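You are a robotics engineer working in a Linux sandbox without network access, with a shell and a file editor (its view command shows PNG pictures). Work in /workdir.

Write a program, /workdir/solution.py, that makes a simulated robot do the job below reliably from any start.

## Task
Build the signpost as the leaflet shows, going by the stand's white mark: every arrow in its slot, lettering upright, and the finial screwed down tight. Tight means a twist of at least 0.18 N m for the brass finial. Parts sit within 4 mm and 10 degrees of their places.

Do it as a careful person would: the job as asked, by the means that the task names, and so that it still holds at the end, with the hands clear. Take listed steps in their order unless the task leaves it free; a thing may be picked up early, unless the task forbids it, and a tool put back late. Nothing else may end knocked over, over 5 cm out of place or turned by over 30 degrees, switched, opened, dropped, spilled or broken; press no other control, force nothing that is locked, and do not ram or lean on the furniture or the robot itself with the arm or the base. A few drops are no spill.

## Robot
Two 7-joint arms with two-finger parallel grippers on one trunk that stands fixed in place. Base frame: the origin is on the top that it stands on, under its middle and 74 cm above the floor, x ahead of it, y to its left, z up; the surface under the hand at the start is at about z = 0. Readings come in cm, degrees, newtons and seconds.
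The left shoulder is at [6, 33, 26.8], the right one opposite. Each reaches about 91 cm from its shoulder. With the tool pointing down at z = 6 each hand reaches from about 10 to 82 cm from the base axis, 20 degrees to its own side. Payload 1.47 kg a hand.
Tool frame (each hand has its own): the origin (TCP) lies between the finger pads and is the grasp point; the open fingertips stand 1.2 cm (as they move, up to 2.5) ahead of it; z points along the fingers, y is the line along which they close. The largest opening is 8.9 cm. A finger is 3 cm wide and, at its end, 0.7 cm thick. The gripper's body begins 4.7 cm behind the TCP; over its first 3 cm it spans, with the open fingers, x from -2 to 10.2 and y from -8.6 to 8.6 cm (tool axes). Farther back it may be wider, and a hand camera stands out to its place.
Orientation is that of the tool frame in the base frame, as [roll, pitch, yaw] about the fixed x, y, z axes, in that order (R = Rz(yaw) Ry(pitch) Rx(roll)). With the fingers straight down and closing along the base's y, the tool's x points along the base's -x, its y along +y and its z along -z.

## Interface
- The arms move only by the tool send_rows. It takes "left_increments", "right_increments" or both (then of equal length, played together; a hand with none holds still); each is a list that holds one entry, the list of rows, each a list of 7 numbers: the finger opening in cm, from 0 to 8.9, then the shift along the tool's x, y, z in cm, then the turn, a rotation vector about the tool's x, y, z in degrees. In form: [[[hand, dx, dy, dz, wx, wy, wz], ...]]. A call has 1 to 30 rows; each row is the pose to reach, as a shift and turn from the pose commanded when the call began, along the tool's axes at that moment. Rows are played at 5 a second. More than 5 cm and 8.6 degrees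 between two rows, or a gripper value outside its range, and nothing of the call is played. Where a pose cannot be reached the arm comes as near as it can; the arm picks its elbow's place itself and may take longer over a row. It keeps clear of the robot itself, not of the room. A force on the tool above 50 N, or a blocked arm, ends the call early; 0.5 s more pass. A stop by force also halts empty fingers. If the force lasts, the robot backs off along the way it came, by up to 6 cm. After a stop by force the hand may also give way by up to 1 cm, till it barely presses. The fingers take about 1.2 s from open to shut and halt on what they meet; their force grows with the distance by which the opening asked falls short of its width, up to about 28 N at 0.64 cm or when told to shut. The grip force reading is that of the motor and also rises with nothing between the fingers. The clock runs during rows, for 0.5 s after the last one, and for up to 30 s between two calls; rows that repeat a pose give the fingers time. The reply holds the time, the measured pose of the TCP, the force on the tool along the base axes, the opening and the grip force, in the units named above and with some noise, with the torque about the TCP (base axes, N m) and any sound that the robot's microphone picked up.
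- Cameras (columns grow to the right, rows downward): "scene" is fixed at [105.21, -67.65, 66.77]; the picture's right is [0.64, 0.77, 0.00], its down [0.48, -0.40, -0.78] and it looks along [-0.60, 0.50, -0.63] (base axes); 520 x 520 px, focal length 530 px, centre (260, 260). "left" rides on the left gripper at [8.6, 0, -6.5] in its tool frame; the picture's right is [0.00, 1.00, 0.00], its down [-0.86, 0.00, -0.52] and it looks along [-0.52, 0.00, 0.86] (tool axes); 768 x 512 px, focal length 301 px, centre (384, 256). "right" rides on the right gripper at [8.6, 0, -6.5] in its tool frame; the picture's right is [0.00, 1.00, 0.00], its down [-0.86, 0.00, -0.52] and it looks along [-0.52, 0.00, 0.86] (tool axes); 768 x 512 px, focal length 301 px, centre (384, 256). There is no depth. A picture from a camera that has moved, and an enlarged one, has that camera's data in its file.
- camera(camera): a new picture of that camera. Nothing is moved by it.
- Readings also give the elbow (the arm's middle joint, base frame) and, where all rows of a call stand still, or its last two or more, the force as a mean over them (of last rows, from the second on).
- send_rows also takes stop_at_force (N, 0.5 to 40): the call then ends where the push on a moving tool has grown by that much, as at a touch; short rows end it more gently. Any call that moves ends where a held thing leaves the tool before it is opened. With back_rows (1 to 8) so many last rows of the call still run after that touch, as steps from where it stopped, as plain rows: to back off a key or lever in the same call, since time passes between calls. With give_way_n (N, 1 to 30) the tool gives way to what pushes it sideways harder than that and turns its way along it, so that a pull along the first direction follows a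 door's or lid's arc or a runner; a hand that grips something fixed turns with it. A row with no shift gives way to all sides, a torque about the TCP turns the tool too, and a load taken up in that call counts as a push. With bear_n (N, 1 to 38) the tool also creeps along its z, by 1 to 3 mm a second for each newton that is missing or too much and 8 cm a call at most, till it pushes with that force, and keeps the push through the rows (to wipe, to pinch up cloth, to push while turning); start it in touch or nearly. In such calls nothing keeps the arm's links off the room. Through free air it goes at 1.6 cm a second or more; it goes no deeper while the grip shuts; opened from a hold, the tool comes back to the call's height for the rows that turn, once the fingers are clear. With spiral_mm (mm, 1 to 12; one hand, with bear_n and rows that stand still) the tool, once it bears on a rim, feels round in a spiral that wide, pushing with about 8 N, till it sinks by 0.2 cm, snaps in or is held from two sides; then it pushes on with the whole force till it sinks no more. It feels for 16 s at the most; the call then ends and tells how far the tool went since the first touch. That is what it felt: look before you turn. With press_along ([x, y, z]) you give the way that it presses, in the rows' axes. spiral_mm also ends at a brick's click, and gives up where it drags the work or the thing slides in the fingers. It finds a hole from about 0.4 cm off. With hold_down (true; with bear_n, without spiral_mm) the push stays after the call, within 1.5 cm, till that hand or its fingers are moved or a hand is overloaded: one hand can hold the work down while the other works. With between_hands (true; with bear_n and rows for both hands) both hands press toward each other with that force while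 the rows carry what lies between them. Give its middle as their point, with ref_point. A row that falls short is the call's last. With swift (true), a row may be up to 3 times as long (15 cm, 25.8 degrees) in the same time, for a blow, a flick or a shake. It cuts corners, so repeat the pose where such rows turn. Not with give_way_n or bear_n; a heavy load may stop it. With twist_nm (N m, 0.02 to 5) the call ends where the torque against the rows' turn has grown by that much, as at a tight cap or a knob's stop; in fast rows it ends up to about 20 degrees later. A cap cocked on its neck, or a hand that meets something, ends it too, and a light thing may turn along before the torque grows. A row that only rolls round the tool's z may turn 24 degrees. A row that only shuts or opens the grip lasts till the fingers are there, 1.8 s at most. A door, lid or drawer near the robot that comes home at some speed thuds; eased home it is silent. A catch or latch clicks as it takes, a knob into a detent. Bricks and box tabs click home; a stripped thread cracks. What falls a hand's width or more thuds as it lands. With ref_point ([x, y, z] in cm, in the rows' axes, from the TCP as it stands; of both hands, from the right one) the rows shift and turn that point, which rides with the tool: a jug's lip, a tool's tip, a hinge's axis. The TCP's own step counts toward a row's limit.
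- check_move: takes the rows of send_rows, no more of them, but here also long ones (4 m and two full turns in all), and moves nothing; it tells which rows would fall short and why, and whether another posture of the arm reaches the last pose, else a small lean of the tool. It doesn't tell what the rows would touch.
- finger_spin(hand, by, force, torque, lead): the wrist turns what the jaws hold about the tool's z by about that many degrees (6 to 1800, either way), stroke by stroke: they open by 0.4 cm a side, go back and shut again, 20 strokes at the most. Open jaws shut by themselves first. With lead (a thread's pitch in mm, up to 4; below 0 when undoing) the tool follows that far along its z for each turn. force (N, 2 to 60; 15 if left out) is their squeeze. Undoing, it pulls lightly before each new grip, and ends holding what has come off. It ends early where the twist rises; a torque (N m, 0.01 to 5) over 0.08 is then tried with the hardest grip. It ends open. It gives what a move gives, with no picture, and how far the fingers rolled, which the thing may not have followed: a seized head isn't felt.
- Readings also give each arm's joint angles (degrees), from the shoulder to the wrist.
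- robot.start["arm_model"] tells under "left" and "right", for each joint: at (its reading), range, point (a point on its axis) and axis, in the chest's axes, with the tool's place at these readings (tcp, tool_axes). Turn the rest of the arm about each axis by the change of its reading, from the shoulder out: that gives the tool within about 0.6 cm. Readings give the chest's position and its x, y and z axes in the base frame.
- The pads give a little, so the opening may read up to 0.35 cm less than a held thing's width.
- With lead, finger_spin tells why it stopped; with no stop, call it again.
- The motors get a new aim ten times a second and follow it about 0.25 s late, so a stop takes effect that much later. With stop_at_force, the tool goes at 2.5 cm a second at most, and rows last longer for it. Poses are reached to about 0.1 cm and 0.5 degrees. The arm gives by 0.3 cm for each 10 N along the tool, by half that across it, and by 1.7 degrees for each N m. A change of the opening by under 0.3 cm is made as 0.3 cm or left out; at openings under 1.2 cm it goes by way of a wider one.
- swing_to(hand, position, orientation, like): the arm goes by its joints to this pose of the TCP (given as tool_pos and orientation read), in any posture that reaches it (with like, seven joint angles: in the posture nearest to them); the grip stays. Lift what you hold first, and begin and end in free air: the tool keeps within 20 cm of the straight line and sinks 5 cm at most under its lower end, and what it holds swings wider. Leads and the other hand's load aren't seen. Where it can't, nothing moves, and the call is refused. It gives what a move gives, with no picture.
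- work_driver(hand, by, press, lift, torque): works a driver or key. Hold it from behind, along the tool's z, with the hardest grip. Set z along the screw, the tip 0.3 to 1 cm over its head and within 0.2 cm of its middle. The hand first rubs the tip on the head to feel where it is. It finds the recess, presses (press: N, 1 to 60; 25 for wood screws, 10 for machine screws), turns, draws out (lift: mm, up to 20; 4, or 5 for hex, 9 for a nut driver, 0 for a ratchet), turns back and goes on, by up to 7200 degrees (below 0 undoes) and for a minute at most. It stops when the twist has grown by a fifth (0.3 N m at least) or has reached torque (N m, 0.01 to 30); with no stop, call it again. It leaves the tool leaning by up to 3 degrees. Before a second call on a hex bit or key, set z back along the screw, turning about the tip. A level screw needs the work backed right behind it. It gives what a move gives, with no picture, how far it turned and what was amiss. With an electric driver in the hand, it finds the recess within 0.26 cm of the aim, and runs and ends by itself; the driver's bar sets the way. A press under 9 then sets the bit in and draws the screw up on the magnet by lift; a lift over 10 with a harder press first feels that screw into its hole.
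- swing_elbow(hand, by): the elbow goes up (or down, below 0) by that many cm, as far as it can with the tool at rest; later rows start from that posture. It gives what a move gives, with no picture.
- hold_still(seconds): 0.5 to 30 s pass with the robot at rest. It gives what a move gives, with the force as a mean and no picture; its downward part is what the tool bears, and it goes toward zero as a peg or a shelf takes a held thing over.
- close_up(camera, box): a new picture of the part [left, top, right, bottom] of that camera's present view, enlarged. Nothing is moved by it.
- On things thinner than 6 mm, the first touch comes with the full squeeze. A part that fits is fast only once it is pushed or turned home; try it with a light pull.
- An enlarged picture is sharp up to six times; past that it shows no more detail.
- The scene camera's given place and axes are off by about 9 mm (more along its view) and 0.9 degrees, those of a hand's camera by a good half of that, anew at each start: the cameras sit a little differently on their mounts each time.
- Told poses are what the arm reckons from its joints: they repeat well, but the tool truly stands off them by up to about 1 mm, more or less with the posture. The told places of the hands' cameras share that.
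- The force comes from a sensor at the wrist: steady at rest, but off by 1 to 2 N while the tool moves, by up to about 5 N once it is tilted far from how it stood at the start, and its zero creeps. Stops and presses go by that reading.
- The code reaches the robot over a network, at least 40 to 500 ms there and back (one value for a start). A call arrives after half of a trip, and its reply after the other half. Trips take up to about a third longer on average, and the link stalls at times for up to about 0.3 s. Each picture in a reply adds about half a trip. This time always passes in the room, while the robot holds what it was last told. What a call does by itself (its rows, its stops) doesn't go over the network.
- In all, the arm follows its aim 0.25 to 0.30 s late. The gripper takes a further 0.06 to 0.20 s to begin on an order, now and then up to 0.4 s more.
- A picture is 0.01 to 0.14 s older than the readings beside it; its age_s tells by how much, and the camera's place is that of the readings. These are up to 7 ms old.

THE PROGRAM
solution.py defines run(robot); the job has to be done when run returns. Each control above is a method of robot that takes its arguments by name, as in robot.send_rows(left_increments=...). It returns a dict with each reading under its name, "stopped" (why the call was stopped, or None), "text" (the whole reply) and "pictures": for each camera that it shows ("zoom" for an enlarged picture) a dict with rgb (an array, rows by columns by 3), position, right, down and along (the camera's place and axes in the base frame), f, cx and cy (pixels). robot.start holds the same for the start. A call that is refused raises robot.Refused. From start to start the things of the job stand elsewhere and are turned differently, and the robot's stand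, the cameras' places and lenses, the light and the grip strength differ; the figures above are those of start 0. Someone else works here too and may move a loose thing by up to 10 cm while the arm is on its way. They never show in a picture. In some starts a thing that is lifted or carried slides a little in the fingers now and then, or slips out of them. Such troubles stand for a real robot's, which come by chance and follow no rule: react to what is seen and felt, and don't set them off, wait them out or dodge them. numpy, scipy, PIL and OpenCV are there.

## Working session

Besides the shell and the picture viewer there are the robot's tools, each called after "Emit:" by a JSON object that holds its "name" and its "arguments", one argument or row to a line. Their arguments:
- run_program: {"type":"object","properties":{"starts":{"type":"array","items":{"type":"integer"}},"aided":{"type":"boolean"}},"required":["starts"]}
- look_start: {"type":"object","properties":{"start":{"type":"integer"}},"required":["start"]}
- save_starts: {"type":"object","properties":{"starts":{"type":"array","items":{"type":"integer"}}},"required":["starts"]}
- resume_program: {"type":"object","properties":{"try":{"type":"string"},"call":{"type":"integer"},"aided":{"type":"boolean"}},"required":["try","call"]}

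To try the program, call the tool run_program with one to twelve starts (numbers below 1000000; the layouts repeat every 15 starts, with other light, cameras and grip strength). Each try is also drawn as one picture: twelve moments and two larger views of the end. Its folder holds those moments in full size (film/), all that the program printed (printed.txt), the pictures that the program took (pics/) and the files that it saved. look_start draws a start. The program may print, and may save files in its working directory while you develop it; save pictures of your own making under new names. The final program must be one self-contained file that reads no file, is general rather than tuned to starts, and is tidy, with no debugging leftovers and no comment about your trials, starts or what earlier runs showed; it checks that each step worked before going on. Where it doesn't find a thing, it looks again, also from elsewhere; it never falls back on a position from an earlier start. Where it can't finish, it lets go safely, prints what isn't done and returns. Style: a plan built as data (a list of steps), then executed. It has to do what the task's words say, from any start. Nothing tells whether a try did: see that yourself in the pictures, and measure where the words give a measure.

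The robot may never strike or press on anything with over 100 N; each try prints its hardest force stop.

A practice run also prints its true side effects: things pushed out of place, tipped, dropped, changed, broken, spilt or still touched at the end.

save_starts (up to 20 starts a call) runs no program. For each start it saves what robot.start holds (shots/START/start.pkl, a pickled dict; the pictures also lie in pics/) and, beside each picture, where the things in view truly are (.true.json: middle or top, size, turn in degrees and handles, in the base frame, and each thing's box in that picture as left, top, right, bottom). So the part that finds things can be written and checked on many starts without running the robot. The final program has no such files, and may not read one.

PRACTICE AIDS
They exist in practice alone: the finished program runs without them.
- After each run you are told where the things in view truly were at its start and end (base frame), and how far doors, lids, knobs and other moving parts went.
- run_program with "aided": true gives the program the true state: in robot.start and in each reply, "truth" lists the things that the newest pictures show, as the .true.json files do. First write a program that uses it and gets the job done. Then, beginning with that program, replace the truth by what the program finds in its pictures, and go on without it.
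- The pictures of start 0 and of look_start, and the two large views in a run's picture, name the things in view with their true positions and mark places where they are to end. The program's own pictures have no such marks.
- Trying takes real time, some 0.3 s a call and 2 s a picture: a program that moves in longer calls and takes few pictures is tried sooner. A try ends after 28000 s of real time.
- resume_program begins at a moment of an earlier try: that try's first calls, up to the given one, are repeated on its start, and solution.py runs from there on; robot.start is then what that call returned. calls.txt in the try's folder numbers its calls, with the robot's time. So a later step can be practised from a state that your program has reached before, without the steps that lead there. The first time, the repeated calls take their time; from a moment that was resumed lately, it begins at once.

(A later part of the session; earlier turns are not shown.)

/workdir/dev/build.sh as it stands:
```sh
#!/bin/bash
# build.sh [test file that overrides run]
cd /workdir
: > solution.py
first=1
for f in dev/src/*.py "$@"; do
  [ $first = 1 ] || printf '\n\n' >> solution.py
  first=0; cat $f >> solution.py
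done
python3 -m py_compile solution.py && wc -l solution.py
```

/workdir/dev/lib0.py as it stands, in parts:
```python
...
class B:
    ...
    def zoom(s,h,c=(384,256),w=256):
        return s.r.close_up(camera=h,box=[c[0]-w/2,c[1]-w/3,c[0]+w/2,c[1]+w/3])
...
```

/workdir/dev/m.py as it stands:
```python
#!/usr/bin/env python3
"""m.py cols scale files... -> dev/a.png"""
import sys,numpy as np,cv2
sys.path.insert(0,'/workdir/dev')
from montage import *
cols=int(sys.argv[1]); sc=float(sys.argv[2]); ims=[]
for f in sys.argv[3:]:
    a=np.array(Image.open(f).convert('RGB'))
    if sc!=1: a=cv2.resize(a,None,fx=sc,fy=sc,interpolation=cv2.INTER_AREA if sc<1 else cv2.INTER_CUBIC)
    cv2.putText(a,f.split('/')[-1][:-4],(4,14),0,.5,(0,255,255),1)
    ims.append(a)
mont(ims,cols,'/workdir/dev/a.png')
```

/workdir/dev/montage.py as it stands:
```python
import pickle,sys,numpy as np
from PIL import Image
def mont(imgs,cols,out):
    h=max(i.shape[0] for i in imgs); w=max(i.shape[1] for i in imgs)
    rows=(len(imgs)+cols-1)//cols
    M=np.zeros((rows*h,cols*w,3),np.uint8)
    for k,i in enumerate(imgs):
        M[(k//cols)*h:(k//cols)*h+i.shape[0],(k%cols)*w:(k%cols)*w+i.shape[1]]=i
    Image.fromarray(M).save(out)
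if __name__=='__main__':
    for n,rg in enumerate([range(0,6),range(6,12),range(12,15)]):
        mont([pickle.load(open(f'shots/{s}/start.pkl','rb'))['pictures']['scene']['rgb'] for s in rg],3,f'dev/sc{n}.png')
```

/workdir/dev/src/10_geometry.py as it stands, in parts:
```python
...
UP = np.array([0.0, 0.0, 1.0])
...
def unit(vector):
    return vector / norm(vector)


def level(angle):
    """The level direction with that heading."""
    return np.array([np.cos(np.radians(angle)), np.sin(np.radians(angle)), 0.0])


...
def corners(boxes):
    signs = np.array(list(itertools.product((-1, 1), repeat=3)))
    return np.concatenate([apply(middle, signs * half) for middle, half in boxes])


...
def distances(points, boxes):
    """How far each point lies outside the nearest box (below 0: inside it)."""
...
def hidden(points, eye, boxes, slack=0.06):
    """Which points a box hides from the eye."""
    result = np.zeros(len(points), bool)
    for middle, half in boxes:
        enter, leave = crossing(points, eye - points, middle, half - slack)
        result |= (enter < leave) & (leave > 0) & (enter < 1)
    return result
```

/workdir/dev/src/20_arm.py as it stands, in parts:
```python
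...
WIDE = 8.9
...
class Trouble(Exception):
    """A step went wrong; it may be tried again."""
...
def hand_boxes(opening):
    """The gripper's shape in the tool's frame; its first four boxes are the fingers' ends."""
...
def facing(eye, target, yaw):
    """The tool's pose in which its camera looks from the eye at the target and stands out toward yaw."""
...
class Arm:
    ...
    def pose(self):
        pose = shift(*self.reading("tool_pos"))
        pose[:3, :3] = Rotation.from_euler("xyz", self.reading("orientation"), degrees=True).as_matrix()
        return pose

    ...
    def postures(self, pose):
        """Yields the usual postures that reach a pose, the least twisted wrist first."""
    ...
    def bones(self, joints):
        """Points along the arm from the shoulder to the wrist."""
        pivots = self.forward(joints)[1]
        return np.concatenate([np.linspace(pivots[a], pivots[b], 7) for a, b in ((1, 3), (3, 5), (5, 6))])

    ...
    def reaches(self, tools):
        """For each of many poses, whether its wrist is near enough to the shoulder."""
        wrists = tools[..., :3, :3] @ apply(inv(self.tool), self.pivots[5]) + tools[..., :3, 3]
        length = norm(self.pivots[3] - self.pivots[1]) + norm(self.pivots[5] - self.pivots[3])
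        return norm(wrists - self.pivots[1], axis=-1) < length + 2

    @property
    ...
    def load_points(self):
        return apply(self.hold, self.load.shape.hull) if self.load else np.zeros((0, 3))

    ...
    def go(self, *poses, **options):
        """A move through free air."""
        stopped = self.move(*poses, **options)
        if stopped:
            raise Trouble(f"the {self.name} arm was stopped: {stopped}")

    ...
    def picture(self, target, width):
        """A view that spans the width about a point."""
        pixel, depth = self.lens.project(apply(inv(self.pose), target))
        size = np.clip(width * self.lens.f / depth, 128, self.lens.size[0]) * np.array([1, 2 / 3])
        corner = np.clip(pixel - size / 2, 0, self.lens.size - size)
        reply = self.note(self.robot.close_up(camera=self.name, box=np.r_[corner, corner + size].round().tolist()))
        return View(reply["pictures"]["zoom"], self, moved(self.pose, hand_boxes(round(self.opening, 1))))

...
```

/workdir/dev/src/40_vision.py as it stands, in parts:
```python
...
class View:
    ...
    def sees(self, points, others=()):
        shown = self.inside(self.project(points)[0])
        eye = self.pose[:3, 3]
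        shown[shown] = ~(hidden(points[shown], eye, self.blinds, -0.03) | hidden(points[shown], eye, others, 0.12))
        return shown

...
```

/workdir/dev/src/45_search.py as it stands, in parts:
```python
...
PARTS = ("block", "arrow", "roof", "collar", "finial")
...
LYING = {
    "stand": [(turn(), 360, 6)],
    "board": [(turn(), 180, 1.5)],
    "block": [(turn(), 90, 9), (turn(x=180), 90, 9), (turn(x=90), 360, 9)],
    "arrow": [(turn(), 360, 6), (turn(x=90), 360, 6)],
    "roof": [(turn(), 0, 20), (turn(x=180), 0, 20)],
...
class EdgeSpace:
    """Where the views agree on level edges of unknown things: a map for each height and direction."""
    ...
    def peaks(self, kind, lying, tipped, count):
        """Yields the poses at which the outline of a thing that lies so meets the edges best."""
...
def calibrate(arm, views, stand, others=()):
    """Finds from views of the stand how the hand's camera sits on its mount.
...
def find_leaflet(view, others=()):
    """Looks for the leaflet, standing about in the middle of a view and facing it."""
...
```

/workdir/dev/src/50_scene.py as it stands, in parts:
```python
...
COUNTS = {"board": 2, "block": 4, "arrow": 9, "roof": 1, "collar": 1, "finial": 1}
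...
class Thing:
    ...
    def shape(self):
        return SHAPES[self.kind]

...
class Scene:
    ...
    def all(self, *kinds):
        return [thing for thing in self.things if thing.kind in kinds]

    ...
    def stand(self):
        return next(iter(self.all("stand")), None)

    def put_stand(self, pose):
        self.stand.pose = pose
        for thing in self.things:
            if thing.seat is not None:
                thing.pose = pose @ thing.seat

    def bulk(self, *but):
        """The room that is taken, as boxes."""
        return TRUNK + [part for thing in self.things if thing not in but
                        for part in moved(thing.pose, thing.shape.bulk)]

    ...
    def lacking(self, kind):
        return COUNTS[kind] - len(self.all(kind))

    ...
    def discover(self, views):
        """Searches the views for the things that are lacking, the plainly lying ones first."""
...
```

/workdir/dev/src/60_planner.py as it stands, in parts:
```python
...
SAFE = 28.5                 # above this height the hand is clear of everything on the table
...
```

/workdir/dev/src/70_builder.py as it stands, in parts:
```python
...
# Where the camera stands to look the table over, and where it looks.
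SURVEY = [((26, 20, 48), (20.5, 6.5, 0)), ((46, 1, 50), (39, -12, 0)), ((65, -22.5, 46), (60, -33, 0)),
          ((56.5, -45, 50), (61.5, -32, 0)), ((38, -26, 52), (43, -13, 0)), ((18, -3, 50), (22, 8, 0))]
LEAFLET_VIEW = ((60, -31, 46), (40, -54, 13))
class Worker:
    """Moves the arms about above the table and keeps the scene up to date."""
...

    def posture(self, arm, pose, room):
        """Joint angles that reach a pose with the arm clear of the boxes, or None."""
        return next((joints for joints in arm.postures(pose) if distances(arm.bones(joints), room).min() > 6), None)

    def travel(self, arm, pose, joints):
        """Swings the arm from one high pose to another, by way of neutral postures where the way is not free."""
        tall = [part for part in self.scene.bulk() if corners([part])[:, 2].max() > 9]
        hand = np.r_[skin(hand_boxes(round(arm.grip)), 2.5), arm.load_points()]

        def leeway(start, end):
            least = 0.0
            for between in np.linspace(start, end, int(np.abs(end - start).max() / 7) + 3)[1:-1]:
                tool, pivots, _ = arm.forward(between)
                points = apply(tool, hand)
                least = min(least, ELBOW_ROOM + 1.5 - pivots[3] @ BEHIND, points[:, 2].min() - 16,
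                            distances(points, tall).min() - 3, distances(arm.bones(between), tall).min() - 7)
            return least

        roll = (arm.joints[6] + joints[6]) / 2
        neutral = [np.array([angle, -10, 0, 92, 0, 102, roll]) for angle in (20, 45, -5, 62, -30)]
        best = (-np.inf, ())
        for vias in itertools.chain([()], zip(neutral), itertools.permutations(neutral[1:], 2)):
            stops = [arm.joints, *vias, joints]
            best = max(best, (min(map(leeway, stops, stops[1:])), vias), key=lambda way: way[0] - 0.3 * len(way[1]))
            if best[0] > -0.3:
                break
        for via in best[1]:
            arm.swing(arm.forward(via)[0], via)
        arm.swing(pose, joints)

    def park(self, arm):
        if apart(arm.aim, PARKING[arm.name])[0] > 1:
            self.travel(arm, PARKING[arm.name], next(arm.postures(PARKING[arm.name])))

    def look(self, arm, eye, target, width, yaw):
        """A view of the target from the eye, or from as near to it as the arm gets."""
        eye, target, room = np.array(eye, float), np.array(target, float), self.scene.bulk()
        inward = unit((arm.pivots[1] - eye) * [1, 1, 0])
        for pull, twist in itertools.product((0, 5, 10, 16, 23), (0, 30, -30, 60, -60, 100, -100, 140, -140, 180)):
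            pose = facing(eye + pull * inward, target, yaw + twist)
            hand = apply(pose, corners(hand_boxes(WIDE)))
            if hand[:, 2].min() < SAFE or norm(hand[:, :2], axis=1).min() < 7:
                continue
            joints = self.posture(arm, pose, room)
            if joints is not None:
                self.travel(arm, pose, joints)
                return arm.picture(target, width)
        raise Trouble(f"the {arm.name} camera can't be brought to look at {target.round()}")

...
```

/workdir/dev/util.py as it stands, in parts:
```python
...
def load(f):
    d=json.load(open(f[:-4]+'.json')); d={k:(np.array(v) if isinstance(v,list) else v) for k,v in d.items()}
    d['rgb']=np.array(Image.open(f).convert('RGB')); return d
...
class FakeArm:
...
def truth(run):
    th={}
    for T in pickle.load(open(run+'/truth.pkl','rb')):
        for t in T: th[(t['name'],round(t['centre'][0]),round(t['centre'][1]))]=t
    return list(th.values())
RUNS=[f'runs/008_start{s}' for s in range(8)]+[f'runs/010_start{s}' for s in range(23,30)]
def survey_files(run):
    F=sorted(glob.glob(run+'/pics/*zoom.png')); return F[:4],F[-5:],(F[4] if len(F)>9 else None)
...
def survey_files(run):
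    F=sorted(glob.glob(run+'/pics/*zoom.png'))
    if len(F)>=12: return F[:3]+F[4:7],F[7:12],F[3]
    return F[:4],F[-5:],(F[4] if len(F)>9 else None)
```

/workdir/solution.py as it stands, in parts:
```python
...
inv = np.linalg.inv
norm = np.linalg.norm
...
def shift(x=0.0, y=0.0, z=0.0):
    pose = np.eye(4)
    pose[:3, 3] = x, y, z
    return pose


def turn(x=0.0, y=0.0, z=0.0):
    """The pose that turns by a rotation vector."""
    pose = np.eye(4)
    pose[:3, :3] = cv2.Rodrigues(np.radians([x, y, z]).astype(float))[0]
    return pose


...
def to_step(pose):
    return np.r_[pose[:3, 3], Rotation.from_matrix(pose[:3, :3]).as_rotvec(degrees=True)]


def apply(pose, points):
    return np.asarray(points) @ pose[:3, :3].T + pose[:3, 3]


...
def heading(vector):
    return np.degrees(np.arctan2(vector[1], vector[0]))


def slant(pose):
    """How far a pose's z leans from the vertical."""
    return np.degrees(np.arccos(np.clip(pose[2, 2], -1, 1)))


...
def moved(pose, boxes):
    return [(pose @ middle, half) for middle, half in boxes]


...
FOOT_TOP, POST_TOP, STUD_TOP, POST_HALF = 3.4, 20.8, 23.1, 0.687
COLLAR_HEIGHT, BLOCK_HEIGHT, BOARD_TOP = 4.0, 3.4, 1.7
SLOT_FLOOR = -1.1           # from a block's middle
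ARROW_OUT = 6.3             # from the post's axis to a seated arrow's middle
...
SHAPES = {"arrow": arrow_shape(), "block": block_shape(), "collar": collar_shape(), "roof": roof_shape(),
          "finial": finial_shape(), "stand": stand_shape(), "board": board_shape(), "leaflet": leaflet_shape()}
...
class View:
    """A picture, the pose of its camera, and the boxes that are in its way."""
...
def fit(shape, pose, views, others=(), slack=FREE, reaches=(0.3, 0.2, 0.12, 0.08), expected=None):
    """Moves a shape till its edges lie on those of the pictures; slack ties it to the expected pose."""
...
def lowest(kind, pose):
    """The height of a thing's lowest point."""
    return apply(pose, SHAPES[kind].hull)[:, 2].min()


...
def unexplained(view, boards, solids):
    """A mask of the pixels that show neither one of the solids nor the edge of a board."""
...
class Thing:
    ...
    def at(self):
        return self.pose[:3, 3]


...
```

```bash
cd /workdir && python3 - <<'EOF'
p='/workdir/dev/src/20_arm.py'; s=open(p).read()
s=s.replace('''        wrists = tools[..., :3, :3] @ apply(inv(self.tool), self.pivots[5]) + tools[..., :3, 3]
        length = norm(self.pivots[3] - self.pivots[1]) + norm(self.pivots[5] - self.pivots[3])
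        return norm(wrists - self.pivots[1], axis=-1) < length + 2
''','''        wrist = apply(inv(self.tool), self.pivots[5])
        length = norm(self.pivots[3] - self.pivots[1]) + norm(self.pivots[5] - self.pivots[3]) + norm(wrist[:2])
        return norm(tools[..., :3, 3] + wrist[2] * tools[..., :3, 2] - self.pivots[1], axis=-1) < length
''')
open(p,'w').write(s)
EOF
cat > dev/src/65_plan.py <<'EOF'
# ---------------------------------------------------------------- the plan

@dataclass
class Step:
    """A part and its place: the height of its middle and, for an arrow, its way from the mark (anticlockwise)."""
    kind: str
    height: float
    colour: str = ""
    way: float = 0.0

    def __str__(self):
        return f"{self.colour} {self.kind} at {self.height:.1f} cm".strip()

    @property
    def seat(self):
        """The part's pose in the stand's frame."""
        return turn(z=self.way) @ shift(ARROW_OUT * (self.kind == "arrow"), 0, self.height)


# The leaflet's tiers from the bottom up: each is a block with these arrows.
TIERS = [{"yellow": 0, "blue": -90, "red": 90}, {"orange": -90, "green": 180},
         {"white": 0, "purple": 90}, {"pink": -90, "black": 90}]


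def make_plan():
    plan, top = [Step("collar", FOOT_TOP + COLLAR_HEIGHT / 2)], FOOT_TOP + COLLAR_HEIGHT
    for arrows in TIERS:
        middle, top = top + BLOCK_HEIGHT / 2, top + BLOCK_HEIGHT
        plan += [Step("block", middle)]
        plan += [Step("arrow", middle + SLOT_FLOOR + 1.3, colour, way) for colour, way in arrows.items()]
    return plan + [Step("roof", top + 0.7), Step("finial", top + 1.4 + 1.65)]
EOF
cat > dev/tscene.py <<'EOF'
"""scenes from truth for planner tests"""
import sys; sys.path.insert(0,'/workdir/dev'); sys.path.insert(0,'/workdir')
from util import *
from solution import *
import time
def show(run):
    for t in truth(run): print(t)
if __name__=='__main__':
    for r in sys.argv[1:]: show(RUNS[int(r)])
EOF
dev/build.sh; python3 dev/tscene.py 2 | cut -c1-200; python3 - <<'EOF'
import sys; sys.path.insert(0,'/workdir/dev'); sys.path.insert(0,'/workdir')
from solution import *
import pickle
sc,m=pickle.load(open('/workdir/dev/scenes/008_start0.pkl','rb'))
for t in sc.things: print(t.kind,t.at.round(2),round(heading(t.pose[:3,0])),round(slant(t.pose)))
EOF
```

```text
1362 solution.py
{'name': 'signpost stand', 'centre': [43.0, -13.9, 11.6], 'size': [15.0, 15.0, 23.1], 'yaw': 32.0, 'tilt': 0, 'foot_top_z': [0.0, 23.1]}
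{'name': 'post collar', 'centre': [65.1, -23.4, 3.7], 'size': [3.0, 3.0, 4.0], 'yaw': -146.0, 'tilt': 0, 'foot_top_z': [1.7, 5.7]}
{'name': 'slotted block', 'centre': [56.9, -28.1, 3.4], 'size': [5.0, 5.0, 3.4], 'yaw': 138.0, 'tilt': 0, 'foot_top_z': [1.7, 5.1]}
{'name': 'slotted block', 'centre': [42.6, 6.0, 2.6], 'size': [5.0, 5.0, 3.4], 'yaw': 88.0, 'tilt': 27, 'foot_top_z': [0.0, 5.2]}
{'name': 'slotted block', 'centre': [50.4, -34.4, 3.4], 'size': [5.0, 5.0, 3.4], 'yaw': 131.0, 'tilt': 0, 'foot_top_z': [1.7, 5.1]}
{'name': 'slotted block', 'centre': [28.3, 0.0, 3.4], 'size': [5.0, 5.0, 3.4], 'yaw': 141.0, 'tilt': 0, 'foot_top_z': [1.7, 5.1]}
{'name': 'arrow sign', 'centre': [23.8, 12.0, 3.0], 'size': [9.5, 1.2, 2.6], 'yaw': 135.0, 'tilt': 0, 'foot_top_z': [1.7, 4.3]}
{'name': 'arrow sign', 'centre': [69.0, -33.1, 3.0], 'size': [9.5, 1.2, 2.6], 'yaw': 134.0, 'tilt': 0, 'foot_top_z': [1.7, 4.3]}
{'name': 'arrow sign', 'centre': [16.4, 4.6, 3.0], 'size': [9.5, 1.2, 2.6], 'yaw': 135.0, 'tilt': 0, 'foot_top_z': [1.7, 4.3]}
{'name': 'arrow sign', 'centre': [61.6, -40.3, 3.0], 'size': [9.5, 1.2, 2.6], 'yaw': 134.0, 'tilt': 0, 'foot_top_z': [1.7, 4.3]}
{'name': 'arrow sign', 'centre': [32.2, 14.0, 3.0], 'size': [9.5, 1.2, 2.6], 'yaw': 59.0, 'tilt': 0, 'foot_top_z': [1.7, 4.3]}
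{'name': 'arrow sign', 'centre': [73.8, -27.6, 3.0], 'size': [9.5, 1.2, 2.6], 'yaw': -50.0, 'tilt': 0, 'foot_top_z': [1.7, 4.3]}
{'name': 'arrow sign', 'centre': [54.9, -47.8, 0.6], 'size': [9.5, 1.2, 2.6], 'yaw': -47.0, 'tilt': 90, 'foot_top_z': [0.0, 1.2]}
{'name': 'arrow sign', 'centre': [20.1, 8.3, 3.0], 'size': [9.5, 1.2, 2.6], 'yaw': 135.0, 'tilt': 0, 'foot_top_z': [1.7, 4.3]}
{'name': 'arrow sign', 'centre': [65.3, -36.7, 3.0], 'size': [9.5, 1.2, 2.6], 'yaw': 134.0, 'tilt': 0, 'foot_top_z': [1.7, 4.3]}
{'name': 'post roof', 'centre': [15.1, -13.9, 0.7], 'size': [5.8, 5.8, 1.4], 'yaw': 37.0, 'tilt': 0, 'foot_top_z': [0.0, 1.4]}
stand [ 4.892e+01 -1.335e+01  4.000e-02] 152 0
leaflet [ 38. -56.   0.] 45 0
board [ 6.070e+01 -3.246e+01  3.000e-02] 45 0
board [22.73  4.83  0.14] 43 0
arrow [ 68.   -32.25   2.97] 135 0
block [ 57.6  -26.82   3.4 ] -32 0
collar [ 62.34 -22.35   3.73] 31 0
arrow [ 60.66 -39.64   2.97] 135 0
block [ 49.4  -33.91   3.41] -48 0
arrow [ 64.34 -35.95   2.98] 135 0
arrow [ 56.97 -43.31   2.98] 135 0
arrow [29.35 13.4   4.12] 111 2
arrow [23.51 11.9   3.05] 132 0
block [37.77  8.25  3.44] 3 0
roof [ 19.55 -10.26   2.47] -45 0
arrow [ 77.86 -26.47   0.55] 161 90
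finial [14.62 -1.63  3.14] 105 83
block [29.12 -0.98  3.52] 37 0
arrow [19.66  8.29  3.05] 133 0
arrow [15.96  4.8   3.04] 132 0
```

```bash
cd /workdir && python3 - <<'EOF'
p='/workdir/dev/src/70_builder.py'; s=open(p).read()
s=s.replace('''SURVEY = [((26, 20, 48), (20.5, 6.5, 0)), ((46, 1, 50), (39, -12, 0)), ((65, -22.5, 46), (60, -33, 0)),
          ((56.5, -45, 50), (61.5, -32, 0)), ((38, -26, 52), (43, -13, 0)), ((18, -3, 50), (22, 8, 0))]''',
'''SURVEY = [((26, 20, 48), (23, 9, 0)), ((46, 1, 50), (41.5, -9.5, 0)), ((65, -22.5, 46), (62, -31, 0)),
          ((56.5, -45, 50), (61.5, -32, 0)), ((38, -26, 52), (43, -13, 0)), ((18, -3, 50), (21, 7, 0))]''')
a=s.index('    def posture('); b=s.index('    def travel(')
s=s[:a]+s[b:]
a=s.index('    def look(')
s=s[:a]+'''    def viewpoint(self, arm, eye, target, yaw):
        """A high pose and a posture in which the camera looks from the eye at the target, or None."""
        room = self.scene.bulk(arm.load)
        for twist in (0, 30, -30, 60, -60, 100, -100, 140, -140, 180):
            pose = facing(eye, target, yaw + twist)
            hand = apply(pose, np.r_[corners(hand_boxes(WIDE)), arm.load_points()])
            pose = shift(z=max(SAFE - hand[:, 2].min(), 0)) @ pose
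            if norm(hand[:, :2], axis=1).min() > 7 and arm.reaches(pose):
                for joints in arm.postures(pose):
                    if distances(arm.bones(joints), room).min() > 6:
                        return pose, joints
        return None

    def look(self, arm, eye, target, width, yaw):
        """A view of the target from the eye, or from as near to it as the arm gets."""
        eye, target = np.array(eye, float), np.array(target, float)
        for pull in (0, 5, 10, 16, 23):
            found = self.viewpoint(arm, eye + pull * unit((arm.pivots[1] - eye) * [1, 1, 0]), target, yaw)
            if found:
                self.travel(arm, *found)
                return arm.picture(target, width)
        raise Trouble(f"the {arm.name} camera can't be brought to look at {target.round()}")

    def circle_stand(self, arm):
        """Views of the stand from several sides."""
        middle = self.scene.stand.at + 10 * UP
        ahead = heading(middle - arm.pivots[1])
        return [self.look(arm, middle + 38 * (turn(z=ahead + side) @ turn(y=tilt))[:3, 2], middle, 36, ahead + side)
                for side, tilt in ((100, 10), (10, -8), (10, 30), (-80, 10), (-160, 22))]

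    def close_views(self, thing):
        """Two slanting views of a part from different sides, the first one on its lettering if it has any."""
        arm, views, blinds = self.right, [], self.scene.blinds(thing.pose, thing)
        surface = apply(thing.pose, thing.shape.points)
        eyes = [thing.at + 39 * UP + reach * level(way) for way in range(0, 360, 30) for reach in (16, 32)]

        def merit(eye):
            way = unit(eye - thing.at)
            worth = -4 * hidden(surface, eye, blinds).mean() - norm((eye - arm.aim[:3, 3])[:2]) / 150
            if views:
                return worth + min(norm(way - unit(views[0].pose[:3, 3] - thing.at)), 0.8)
            return worth + (2 * abs(way @ thing.pose[:3, 1]) if thing.kind == "arrow" else -way[2])

        for _ in range(2):
            found = (self.viewpoint(arm, eye, thing.at, heading(eye - thing.at))
                     for eye in sorted(eyes, key=merit, reverse=True))
            self.travel(arm, *next(filter(None, found)))
            views.append(arm.picture(thing.at, 30))
        return views
'''
open(p,'w').write(s)
EOF
cat > dev/t_survey.py <<'EOF'
import pickle,time
def run(robot):
    w=Worker(robot); T=[]; t0=time.time()
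    for a in w.arms: a.go(shift(z=40-a.aim[2,3])@a.aim)
    w.park(w.left); V=[]
    for i,(e,t) in enumerate(SURVEY):
        V.append(w.look(w.right,e,t,78,45)); T.append(w.right.readings['truth'])
        if i==2: lv=w.look(w.right,*LEAFLET_VIEW,72,45); T.append(w.right.readings['truth'])
    w.scene.things.append(Thing('stand',next(EdgeSpace(V,.45).peaks('stand',LYING['stand'][0],False,1))))
    C=w.circle_stand(w.right)
    st=calibrate(w.right,C,w.scene.stand.pose); print(None if st is None else st[:3,3].round(2))
    pickle.dump(T,open('truth.pkl','wb'))
    w.scene.put_stand(st); w.scene.things.append(Thing('leaflet',find_leaflet(lv).pose))
    w.scene.discover(V); close=[]
    for th in w.scene.all(*PARTS):
        seen=[v for v in close if v.sees(apply(th.pose,th.shape.hull)).all()]
        if th.kind=='arrow': seen=[v for v in seen if abs(unit(v.pose[:3,3]-th.at)@th.pose[:3,1])>0.5]*2
        if len(seen)<2: close+=w.close_views(th); T.append(w.right.readings['truth'])
    pickle.dump(T,open('truth.pkl','wb'))
    print({k:w.scene.lacking(k) for k in COUNTS if w.scene.lacking(k)},len(close),round(time.time()-t0),w.right.readings['clock'])
EOF
dev/build.sh dev/t_survey.py
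```

```text
1408 solution.py
```

Emit:
{"name": "run_program", "arguments": {
  "starts": [0,2],
  "aided": true
}}

```text
start 0: the program crashed; ended at 162 s after 69 calls; force stops 0; side effects: none; picture: runs/013_start0/film.png
truly, at the start (base frame, cm): signpost stand middle [49.0, -13.3, 11.6], turned -118.0 degrees; post collar middle [62.4, -22.4, 3.7], turned 120.0 degrees; slotted block middle [57.7, -26.8, 3.4], turned -122.0 degrees; slotted block middle [37.9, 8.2, 3.4], turned 3.0 degrees; slotted block middle [49.5, -33.9, 3.4], turned 132.0 degrees; slotted block middle [29.3, -1.0, 3.4], turned 36.0 degrees; arrow sign middle [23.6, 11.8, 3.0], turned 133.0 degrees; arrow sign middle [68.1, -32.3, 3.0], turned 135.0 degrees; arrow sign middle [16.0, 4.7, 3.0], turned 133.0 degrees; arrow sign middle [60.7, -39.6, 3.0], turned 135.0 degrees; arrow sign middle [29.3, 13.8, 3.0], turned 111.0 degrees; arrow sign middle [77.9, -26.5, 0.6], turned 161.0 degrees; arrow sign middle [57.1, -43.3, 3.0], turned 135.0 degrees; arrow sign middle [19.8, 8.3, 3.0], turned 133.0 degrees; arrow sign middle [64.4, -35.9, 3.0], turned 135.0 degrees; post roof middle [19.7, -10.3, 2.4], turned 6.0 degrees
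truly, at the end (base frame, cm): signpost stand middle [49.0, -13.3, 11.6], turned -118.0 degrees; post collar middle [62.4, -22.4, 3.7], turned 120.0 degrees; slotted block middle [57.7, -26.8, 3.4], turned -122.0 degrees; slotted block middle [37.9, 8.2, 3.4], turned 3.0 degrees; slotted block middle [49.5, -33.9, 3.4], turned 132.0 degrees; slotted block middle [29.3, -1.0, 3.4], turned 36.0 degrees; arrow sign middle [23.6, 11.8, 3.0], turned 133.0 degrees; arrow sign middle [68.1, -32.3, 3.0], turned 135.0 degrees; arrow sign middle [16.0, 4.7, 3.0], turned 133.0 degrees; arrow sign middle [60.7, -39.6, 3.0], turned 135.0 degrees; arrow sign middle [29.3, 13.8, 3.0], turned 111.0 degrees; arrow sign middle [77.9, -26.5, 0.6], turned 161.0 degrees; arrow sign middle [57.1, -43.3, 3.0], turned 135.0 degrees; arrow sign middle [19.8, 8.3, 3.0], turned 133.0 degrees; arrow sign middle [64.4, -35.9, 3.0], turned 135.0 degrees; post roof middle [19.7, -10.3, 2.4], turned 6.0 degrees
[ 4.893e+01 -1.333e+01  2.000e-02]
Traceback (most recent call last):
  File "solution.py", line 342, in swing
    reply = self.note(self.robot.swing_to(hand=self.name, position=pose[:3, 3].tolist(),
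                      ~~~~~~~~~~~~~~~~~~~^^^^^^^^^^^^^^^^^^^^^^^^^^^^^^^^^^^^^^^^^^^^^^^
Refused: it found no way there; nothing moved

During handling of the above exception, another exception occurred:

Traceback (most recent call last):
  File "solution.py", line 1406, in run
    if len(seen)<2: close+=w.close_views(th); T.append(w.right.readings['truth'])
                           ~~~~~~~~~~~~~^^^^
  File "solution.py", line 1384, in close_views
    self.travel(arm, *next(filter(None, found)))
    ~~~~~~~~~~~^^^^^^^^^^^^^^^^^^^^^^^^^^^^^^^^^
  File "solution.py", line 1332, in travel
    arm.swing(pose, joints)
    ~~~~~~~~~^^^^^^^^^^^^^^
  File "solution.py", line 345, in swing
    raise Trouble(f"the {self.name} arm can't swing there: {refusal}")
<run_path>.Trouble: the right arm can't swing there: it found no way there; nothing moved

start 2: the program ran to its end; ended at 42 s after 29 calls; force stops 0; side effects: none; picture: runs/013_start2/film.png
truly, at the start (base frame, cm): signpost stand middle [43.0, -13.9, 11.6], turned 32.0 degrees; post collar middle [65.1, -23.4, 3.7], turned -146.0 degrees; slotted block middle [56.9, -28.1, 3.4], turned 138.0 degrees; slotted block middle [42.6, 6.0, 2.6], turned 88.0 degrees; slotted block middle [50.4, -34.4, 3.4], turned 131.0 degrees; slotted block middle [28.3, 0.0, 3.4], turned 141.0 degrees; arrow sign middle [23.8, 12.0, 3.0], turned 135.0 degrees; arrow sign middle [69.0, -33.1, 3.0], turned 134.0 degrees; arrow sign middle [16.4, 4.6, 3.0], turned 135.0 degrees; arrow sign middle [61.6, -40.3, 3.0], turned 134.0 degrees; arrow sign middle [32.2, 14.0, 3.0], turned 59.0 degrees; arrow sign middle [73.8, -27.6, 3.0], turned -50.0 degrees; arrow sign middle [54.9, -47.8, 0.6], turned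 -47.0 degrees; arrow sign middle [20.1, 8.3, 3.0], turned 135.0 degrees; arrow sign middle [65.3, -36.7, 3.0], turned 134.0 degrees; post roof middle [15.1, -13.9, 0.7], turned 37.0 degrees
truly, at the end (base frame, cm): signpost stand middle [43.0, -13.9, 11.6], turned 32.0 degrees; post collar middle [65.1, -23.4, 3.7], turned -146.0 degrees; slotted block middle [56.9, -28.1, 3.4], turned 138.0 degrees; slotted block middle [42.6, 6.0, 2.6], turned 88.0 degrees; slotted block middle [50.4, -34.4, 3.4], turned 131.0 degrees; slotted block middle [28.3, 0.0, 3.4], turned 141.0 degrees; arrow sign middle [23.8, 12.0, 3.0], turned 135.0 degrees; arrow sign middle [69.0, -33.1, 3.0], turned 134.0 degrees; arrow sign middle [16.4, 4.6, 3.0], turned 135.0 degrees; arrow sign middle [61.6, -40.3, 3.0], turned 134.0 degrees; arrow sign middle [32.2, 14.0, 3.0], turned 59.0 degrees; arrow sign middle [73.8, -27.6, 3.0], turned -50.0 degrees; arrow sign middle [54.9, -47.8, 0.6], turned -47.0 degrees; arrow sign middle [20.1, 8.3, 3.0], turned 135.0 degrees; arrow sign middle [65.3, -36.7, 3.0], turned 134.0 degrees; post roof middle [15.1, -13.9, 0.7], turned 37.0 degrees
[ 4.303e+01 -1.381e+01  4.000e-02]
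{'board': 2, 'block': 4, 'arrow': 9, 'roof': 1, 'collar': 1, 'finial': 1} 0 89 41.7
```

```bash
cd /workdir && python3 - <<'EOF'
p='/workdir/dev/util.py'; s=open(p).read()
s+='''
def close_files(run): return sorted(glob.glob(run+'/pics/*zoom.png'))[12:]
'''
open(p,'w').write(s)
EOF
dev/build.sh; cd dev; sed -n 1,12p ba2.py; cd ..; python3 dev/e9.py runs/013_start2; tail -5 runs/013_start0/calls.txt;  python3 dev/m.py 3 0.6 runs/013_start2/pics/*zoom.png
```

```text
1386 solution.py
"""joint bundle adjustment over several kinds"""
from ba import *
def ba2(kinds,objs,reaches,dimsig=.3,ksig=(.02,.03)):
    """kinds: name->(make,dims); objs: dict(kind,pose,views,sig,ref)"""
    names=[(k,d) for k in kinds for d in kinds[k][1]]; d0={(k,d):kinds[k][1][d] for k,d in names}; idx={}; n=len(names)
    def slot(k):
        nonlocal n
        if k not in idx: idx[k]=n; n+=6
        return slice(idx[k],idx[k]+6)
    for o in objs:
        slot(id(o))
        for v in o['views']: slot(id(v)); slot(id(v.arm))
013_start2 54s  block:0.72 block:0.72 arrow:0.71 collar:0.70 arrow:0.70 arrow:0.70 block:0.69 arrow:0.68 arrow:0.71/90deg block:0.71/27deg arrow:0.67 | lack {'arrow': 3, 'finial': 1} rej {'arrow': 0.42, 'block': 0.37, 'finial': 0.32}
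64 153.0 s swing_to
65 153.2 s close_up
66 157.4 s swing_to
67 157.7 s close_up
68 161.3 s swing_to
```

View /workdir/dev/a.png

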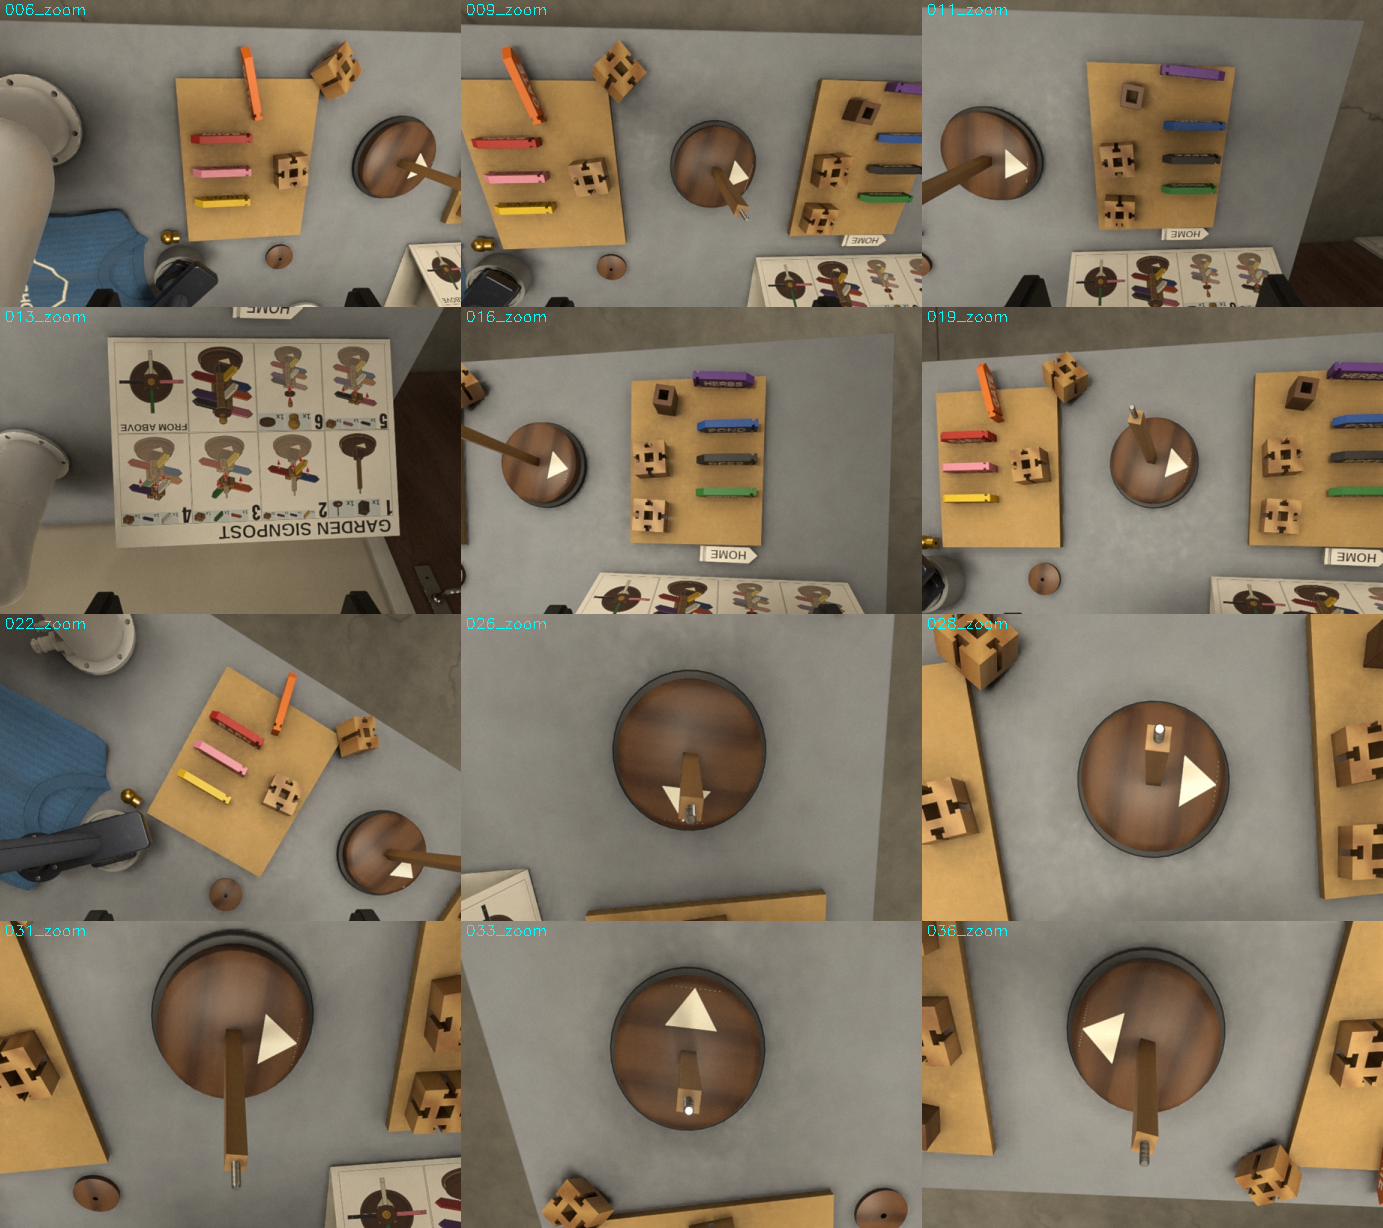

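```bash
cd /workdir && cat > /tmp/q.py <<'EOF'
import sys; sys.path.insert(0,'/workdir/dev'); sys.path.insert(0,'/workdir')
from util import *
from solution import *
np.set_printoptions(suppress=True,linewidth=200)
for run in ('013_start2','012_start32'):
    sc,m=pickle.load(open(f'dev/scenes/{run}.pkl','rb')); arm=FakeArm(); arm.mount=m
    A,B,_=survey_files('runs/'+run); V=[View(load(f),arm) for f in A]
    print(run,to_step(m).round(2))
    v=V[1]; tool=v.told@inv(shift(8.6,0,-6.5)@np.array([[0,-.857,-.515,0],[1,0,0,0],[0,-.515,.857,0],[0,0,0,1]]))
    v.blinds=moved(tool,hand_boxes(8.9)); print('mask',unexplained(v,[],[]).mean()); v.blinds=v.blinds[:11]; print('mask',unexplained(v,[],[]).mean()); v.blinds=[]
    for th in sc.all('block','collar'):
        line=''
        for v in V:
            f=fit(th.shape,th.pose,[v],sc.blinds(th.pose,th),slack=(1,1,.01,.1,.1,.1))
            if f.count>40: line+=f' {f.score:.2f}{(f.pose[:2,3]-th.at[:2]).round(2)}'
        print(th.kind,th.at.round(2),line)
EOF
python3 /tmp/q.py
```

```text
013_start2 [-0.19  0.31 -0.59  0.2   0.62 -0.07]
mask 0.99315137
mask 0.99315137
block [28.23  0.03  3.43]  0.82[0.02 0.01] 0.82[-0.03 -0.02] 0.80[0.03 0.06] 0.77[-0.13  0.  ]
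block [ 50.49 -34.42   3.39]  0.83[-0.    0.05] 0.78[-0.07 -0.03] 0.84[ 0.01 -0.05] 0.81[0.11 0.06]
collar [ 65.2  -23.37   3.67]  0.87[-0.05  0.06] 0.78[-0.12 -0.04] 0.83[ 0.01 -0.03] 0.89[0.16 0.06]
block [ 56.98 -28.12   3.4 ]  0.80[-0.02  0.05] 0.80[-0.07 -0.02] 0.77[ 0.   -0.07] 0.78[0.1  0.05]
block [42.58  6.08  2.59]  0.86[0.02 0.01] 0.81[-0.03 -0.03] 0.80[ 0.03 -0.04] 0.86[0.07 0.14] 0.83[-0.21 -0.02]
012_start32 [-0.02  0.62 -0.2   0.56 -0.11  0.05]
mask 0.99621075
mask 0.99621075
collar [ 65.11 -23.41   3.71]  0.80[ 0.02 -0.  ] 0.74[-0.04 -0.02] 0.76[-0.05 -0.  ] 0.80[-0.02 -0.04]
block [ 50.4  -34.44   3.43]  0.76[ 0.05 -0.02] 0.69[-0.04 -0.02] 0.80[-0.04  0.03] 0.78[-0.01  0.  ]
block [28.19 -0.03  3.44]  0.72[ 0.03 -0.03] 0.74[0.01 0.01] 0.76[-0.05  0.  ] 0.71[0.05 0.  ]
block [ 56.89 -28.17   3.42]  0.76[ 0.05 -0.01] 0.70[ 0.02 -0.01] 0.72[-0.03  0.01] 0.74[-0.03 -0.01]
block [42.57  5.97  2.66]  0.84[0.01 0.  ] 0.78[0.01 0.01] 0.82[-0.07 -0.07] 0.80[ 0.04 -0.01]
```

```bash
cd /workdir && cat dev/ba2.py; cat > /tmp/q.py <<'EOF'
import sys; sys.path.insert(0,'/workdir/dev'); sys.path.insert(0,'/workdir')
from util import *
from solution import *
np.set_printoptions(suppress=True,linewidth=200)
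for run in ('013_start2','013_start0','012_start32'):
    A,B,_=survey_files('runs/'+run); arm=FakeArm()
    V=[View(load(f),arm) for f in A];C=[View(load(f),arm) for f in B]
    s0=next(EdgeSpace(V,.45).peaks('stand',LYING['stand'][0],False,1))
    st=calibrate(arm,C,s0); print(run,to_step(arm.mount).round(2),st[:3,3].round(2), load(f'runs/{run}/pics/000_right.png')['f'])
    for v in C+V:
        f=fit(SHAPES['stand'],st,[v],slack=(1,1,1,.1,.1,1))
        if f.count>60: print('  ',round(f.score,2),f.count,(f.pose[:3,3]-st[:3,3]).round(2))
    st=calibrate(arm,C+V,s0); print(run,st is not None and to_step(arm.mount).round(2))
EOF
python3 /tmp/q.py
```

```text
"""joint bundle adjustment over several kinds"""
from ba import *
def ba2(kinds,objs,reaches,dimsig=.3,ksig=(.02,.03)):
    """kinds: name->(make,dims); objs: dict(kind,pose,views,sig,ref)"""
    names=[(k,d) for k in kinds for d in kinds[k][1]]; d0={(k,d):kinds[k][1][d] for k,d in names}; idx={}; n=len(names)
    def slot(k):
        nonlocal n
        if k not in idx: idx[k]=n; n+=6
        return slice(idx[k],idx[k]+6)
    for o in objs:
        slot(id(o))
        for v in o['views']: slot(id(v)); slot(id(v.arm))
    for reach in reaches:
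        H=np.zeros((n,n)); g=np.zeros(n); sc={}
        for i,(k,d) in enumerate(names): H[i,i]+=1/dimsig**2; g[i]-=(kinds[k][1][d]-d0[k,d])/dimsig**2
        V={}; SH={k:(m(**d),[m(**{**d,j:d[j]+1e-5}) for j in d]) for k,(m,d) in kinds.items()}
        for o in objs:
            sh,shs=SH[o['kind']]; dc=[i for i,(k,d) in enumerate(names) if k==o['kind']]
            s=slot(id(o)); W=np.diag(1/np.square(o['sig'])); H[s,s]+=W; g[s]-=W@to_step(inv(o['ref'])@o['pose'])
            for v in o['views']:
                V[id(v)]=v
                J,off,cl,scale=find_edges(v,sh,o['pose'],reach)
                if len(off)==0: continue
                P=v.outline(sh,o['pose'])[0]; D=[]
                for s2 in shs:
                    P2=v.outline(s2,o['pose'])[0]
                    D.append((((P2-P)@o['pose'][:3,:3])*J[:,:3]).sum(1)/1e-5 if P2.shape==P.shape and abs(P2-P).max()<1e-3 else 0*off)
                Jc=-J@adj(inv(o['pose'])@v.pose)
                A=np.c_[np.array(D).T.reshape(len(off),-1),J,Jc,Jc]; cols=np.r_[dc,np.arange(n)[s],np.arange(n)[slot(id(v))],np.arange(n)[slot(id(v.arm))]].astype(int)
                sp=np.hypot(.012,.6*scale); w=cl/sp**2/(1+(off/max(reach*.4,.03))**2)**2*.3
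                H[np.ix_(cols,cols)]+=A.T*w@A; g[cols]+=A.T*w@off
                sc.setdefault(o['kind'],[]).append(np.mean(cl*np.exp(-.5*(off/1.4/sp)**2)))
        arms={id(v.arm):v.arm for v in V.values()}
        for v in V.values():
            s=slot(id(v)); W=np.diag(1/np.repeat(ksig,3)**2); H[s,s]+=W; g[s]-=W@to_step(v.nuis)
        for a in arms.values():
            s=slot(id(a)); W=np.eye(6)/.5**2; H[s,s]+=W; g[s]-=W@to_step(a.mount)
        x=np.linalg.solve(H,g)
        for i,(k,d) in enumerate(names): kinds[k][1][d]+=x[i]
        for o in objs: o['pose']=o['pose']@from_step(x[slot(id(o))])
        for v in V.values(): v.nuis=v.nuis@from_step(x[slot(id(v))])
        for a in arms.values(): a.mount=a.mount@from_step(x[slot(id(a))])
        print(reach,{k:round(np.mean(v),2) for k,v in sc.items()})
    sg=np.sqrt(np.diag(inv(H)))
    for k in kinds: print(k,', '.join(f'{d}={kinds[k][1][d]:.3f}±{sg[i]:.3f}' for i,(kk,d) in enumerate(names) if kk==k))
013_start2 [-0.19  0.31 -0.59  0.2   0.62 -0.07] [ 43.03 -13.81   0.04] 300.6
   0.82 277 [-0.01  0.01  0.01]
   0.92 224 [0.01 0.05 0.08]
   0.79 396 [-0.01 -0.02 -0.06]
   0.89 246 [-0.04  0.02 -0.02]
   0.78 395 [ 0.02  0.02 -0.  ]
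   0.83 288 [ 0.1  -0.14 -0.22]
   0.78 392 [-0.02 -0.04 -0.07]
   0.83 327 [-0.13 -0.05 -0.1 ]
   0.81 325 [-0.04 -0.01 -0.14]
   0.78 399 [ 0.05 -0.02  0.12]
   0.83 316 [ 0.01 -0.03 -0.23]
013_start2 [-0.18  0.31 -0.62  0.2   0.59 -0.  ]
013_start0 [-0.2   0.26  0.91  0.01  0.23  0.09] [ 48.93 -13.33   0.02] 300.6
   0.89 257 [-0.01  0.01 -0.02]
   0.9 235 [-0.04  0.03  0.  ]
   0.83 392 [ 0.01 -0.01  0.02]
   0.9 226 [-0.01 -0.    0.01]
   0.82 396 [-0.01  0.02 -0.03]
   0.87 228 [ 0.11 -0.09 -0.17]
   0.87 401 [-0.04 -0.01 -0.05]
   0.89 329 [-0.07 -0.    0.04]
   0.9 339 [-0.09  0.17 -0.1 ]
   0.86 398 [-0.    0.06  0.01]
   0.87 247 [ 0.11 -0.04 -0.18]
013_start0 [-0.19  0.27  0.88  0.01  0.22  0.13]
012_start32 [-0.02  0.62 -0.2   0.56 -0.11  0.05] [ 42.98 -13.91   0.03] 300.6
   0.88 229 [-0.02  0.01 -0.02]
   0.9 244 [-0.01 -0.    0.  ]
   0.77 395 [-0.01 -0.02 -0.01]
   0.87 253 [-0.01 -0.01  0.02]
   0.78 396 [ 0.01  0.   -0.02]
   0.8 235 [ 0.1  -0.16 -0.12]
   0.81 392 [ 0.01 -0.01 -0.04]
   0.82 292 [-0.1   0.05 -0.08]
   0.79 306 [-0.13  0.16 -0.15]
   0.75 398 [-0.05 -0.01 -0.02]
   0.78 295 [ 0.16 -0.07 -0.17]
012_start32 [-0.01  0.62 -0.19  0.57 -0.11  0.07]
```

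```bash
cd /workdir && grep -ho '"f": [0-9.]*' shots/*/pics/*right.json | sort | uniq -c; grep -ho '"f": [0-9.]*' shots/*/pics/*scene.json | sort | uniq -c; cat > /tmp/q.py <<'EOF'
import sys; sys.path.insert(0,'/workdir/dev'); sys.path.insert(0,'/workdir')
from util import *
from solution import *
np.set_printoptions(suppress=True,linewidth=200)
for run in ('013_start2','012_start32'):
    A,B,_=survey_files('runs/'+run); arm=FakeArm()
    sc,m=pickle.load(open(f'dev/scenes/{run}.pkl','rb'))
    for k in (.985,.99,.995,1,1.005,1.01,1.015):
        V=[View(load(f),arm) for f in A];C=[View(load(f),arm) for f in B]
        for v in V+C: v.f*=k
        st=calibrate(arm,C,sc.stand.pose)
        if st is None: print(k,None); continue
        F=[fit(th.shape,th.pose,V,sc.blinds(th.pose,th)) for th in sc.all('block','collar','arrow')]
        print(run,k,to_step(arm.mount).round(2),round(np.mean([f.score for f in F]),3),round(np.mean([lowest(t.kind,f.pose)-1.7 for t,f in zip(sc.all('block','collar','arrow'),F) if abs(lowest(t.kind,f.pose)-1.7)<.6]),3), fit(SHAPES['stand'],st,C).score.__round__(3))
EOF
python3 /tmp/q.py
```

```text
     15 "f": 300.6
      1 "f": 431.2
      1 "f": 439.8
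      1 "f": 449.4
      1 "f": 456.9
      1 "f": 485.2
      1 "f": 496.9
      1 "f": 530.5
      1 "f": 535.1
      1 "f": 568.9
      1 "f": 688.2
      1 "f": 690.0
      1 "f": 704.6
      3 "f": 714.3
013_start2 0.985 [-0.18  0.17 -0.04  0.    0.6  -0.05] 0.707 0.024 0.76
013_start2 0.99 [-0.18  0.22 -0.22  0.07  0.61 -0.06] 0.707 0.007 0.765
013_start2 0.995 [-0.18  0.26 -0.41  0.13  0.61 -0.06] 0.708 -0.013 0.768
013_start2 1 [ 0.16  0.34 -0.58  0.23 -0.26  1.11] 0.525 -0.127 0.67
013_start2 1.005 [-0.19  0.35 -0.78  0.26  0.62 -0.07] 0.7 -0.08 0.772
013_start2 1.01 [-0.19  0.4  -0.96  0.32  0.62 -0.07] 0.696 -0.105 0.771
013_start2 1.015 [-0.2   0.44 -1.15  0.38  0.62 -0.08] 0.692 -0.132 0.767
012_start32 0.985 [-0.02  0.48  0.35  0.37 -0.1   0.04] 0.741 0.031 0.805
012_start32 0.99 [-0.02  0.53  0.17  0.44 -0.1   0.04] 0.751 0.011 0.809
012_start32 0.995 [-0.02  0.57 -0.02  0.5  -0.11  0.05] 0.755 -0.002 0.812
012_start32 1 [-0.02  0.62 -0.2   0.56 -0.1   0.05] 0.761 -0.027 0.811
012_start32 1.005 [-0.02  0.66 -0.39  0.62 -0.11  0.05] 0.763 -0.045 0.808
012_start32 1.01 [-0.02  0.71 -0.57  0.69 -0.1   0.05] 0.762 -0.055 0.806
012_start32 1.015 [-0.02  0.75 -0.75  0.74 -0.1   0.05] 0.76 -0.076 0.802
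```

```bash
cd /workdir && cat > /tmp/q.py <<'EOF'
import sys; sys.path.insert(0,'/workdir/dev'); sys.path.insert(0,'/workdir')
from util import *
import solution
from solution import *
np.set_printoptions(suppress=True,linewidth=200)
run='013_start2'
A,B,_=survey_files('runs/'+run); arm=FakeArm()
sc,m=pickle.load(open(f'dev/scenes/{run}.pkl','rb'))
C=[View(load(f),arm) for f in B]
al=solution.align
def spy(shape,pose,*a,**k):
    f=al(shape,pose,*a,**k); print(a[1],round(f.score,2),to_step(inv(pose)@f.pose).round(2)); return f
solution.align=spy
st=calibrate(arm,C,sc.stand.pose)
EOF
python3 /tmp/q.py; cat runs/013_start2/pics/019_zoom.json
```

```text
2.2 0.82 [ 0.17 -0.27 -0.64 -0.46 -0.18 -0.47]
2.2 0.75 [-0.31  0.04 -0.51 -0.19 -0.49 -0.24]
2.2 0.79 [-0.21 -0.42 -0.62 -0.22  0.39 -0.73]
2.2 0.89 [-0.23  0.24 -0.66  0.51  0.29 -0.43]
2.2 0.79 [ 0.17  0.38 -0.6   0.3  -0.3  -0.27]
0.6 0.82 [ 0.   -0.01 -0.02 -0.22  0.15 -0.27]
0.6 0.75 [-0.08  0.03  0.12  0.01 -0.3  -0.05]
0.6 0.79 [ 0.1  -0.   -0.07  0.07 -0.14 -0.37]
0.6 0.89 [-0.01 -0.   -0.04  0.26  0.1  -0.22]
0.6 0.79 [-0.01  0.02 -0.02 -0.08  0.18  0.01]
0.2 0.82 [ 0.01 -0.01 -0.01 -0.21  0.16 -0.27]
0.2 0.75 [-0.08  0.02  0.12  0.02 -0.32 -0.07]
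0.2 0.79 [ 0.1  -0.01 -0.07  0.07 -0.14 -0.36]
0.2 0.89 [-0.02 -0.   -0.04  0.25  0.1  -0.24]
0.2 0.79 [-0.01  0.02 -0.01 -0.07  0.19 -0.01]
{"position": [38.03, -26.0, 52.04], "right": [0.7023, -0.703, -0.1126], "down": [-0.7007, -0.7105, 0.0651], "along": [-0.1258, 0.0331, -0.9915], "f": 506.3, "cx": 382.3, "cy": 416.0, "age_s": 0.019}
```

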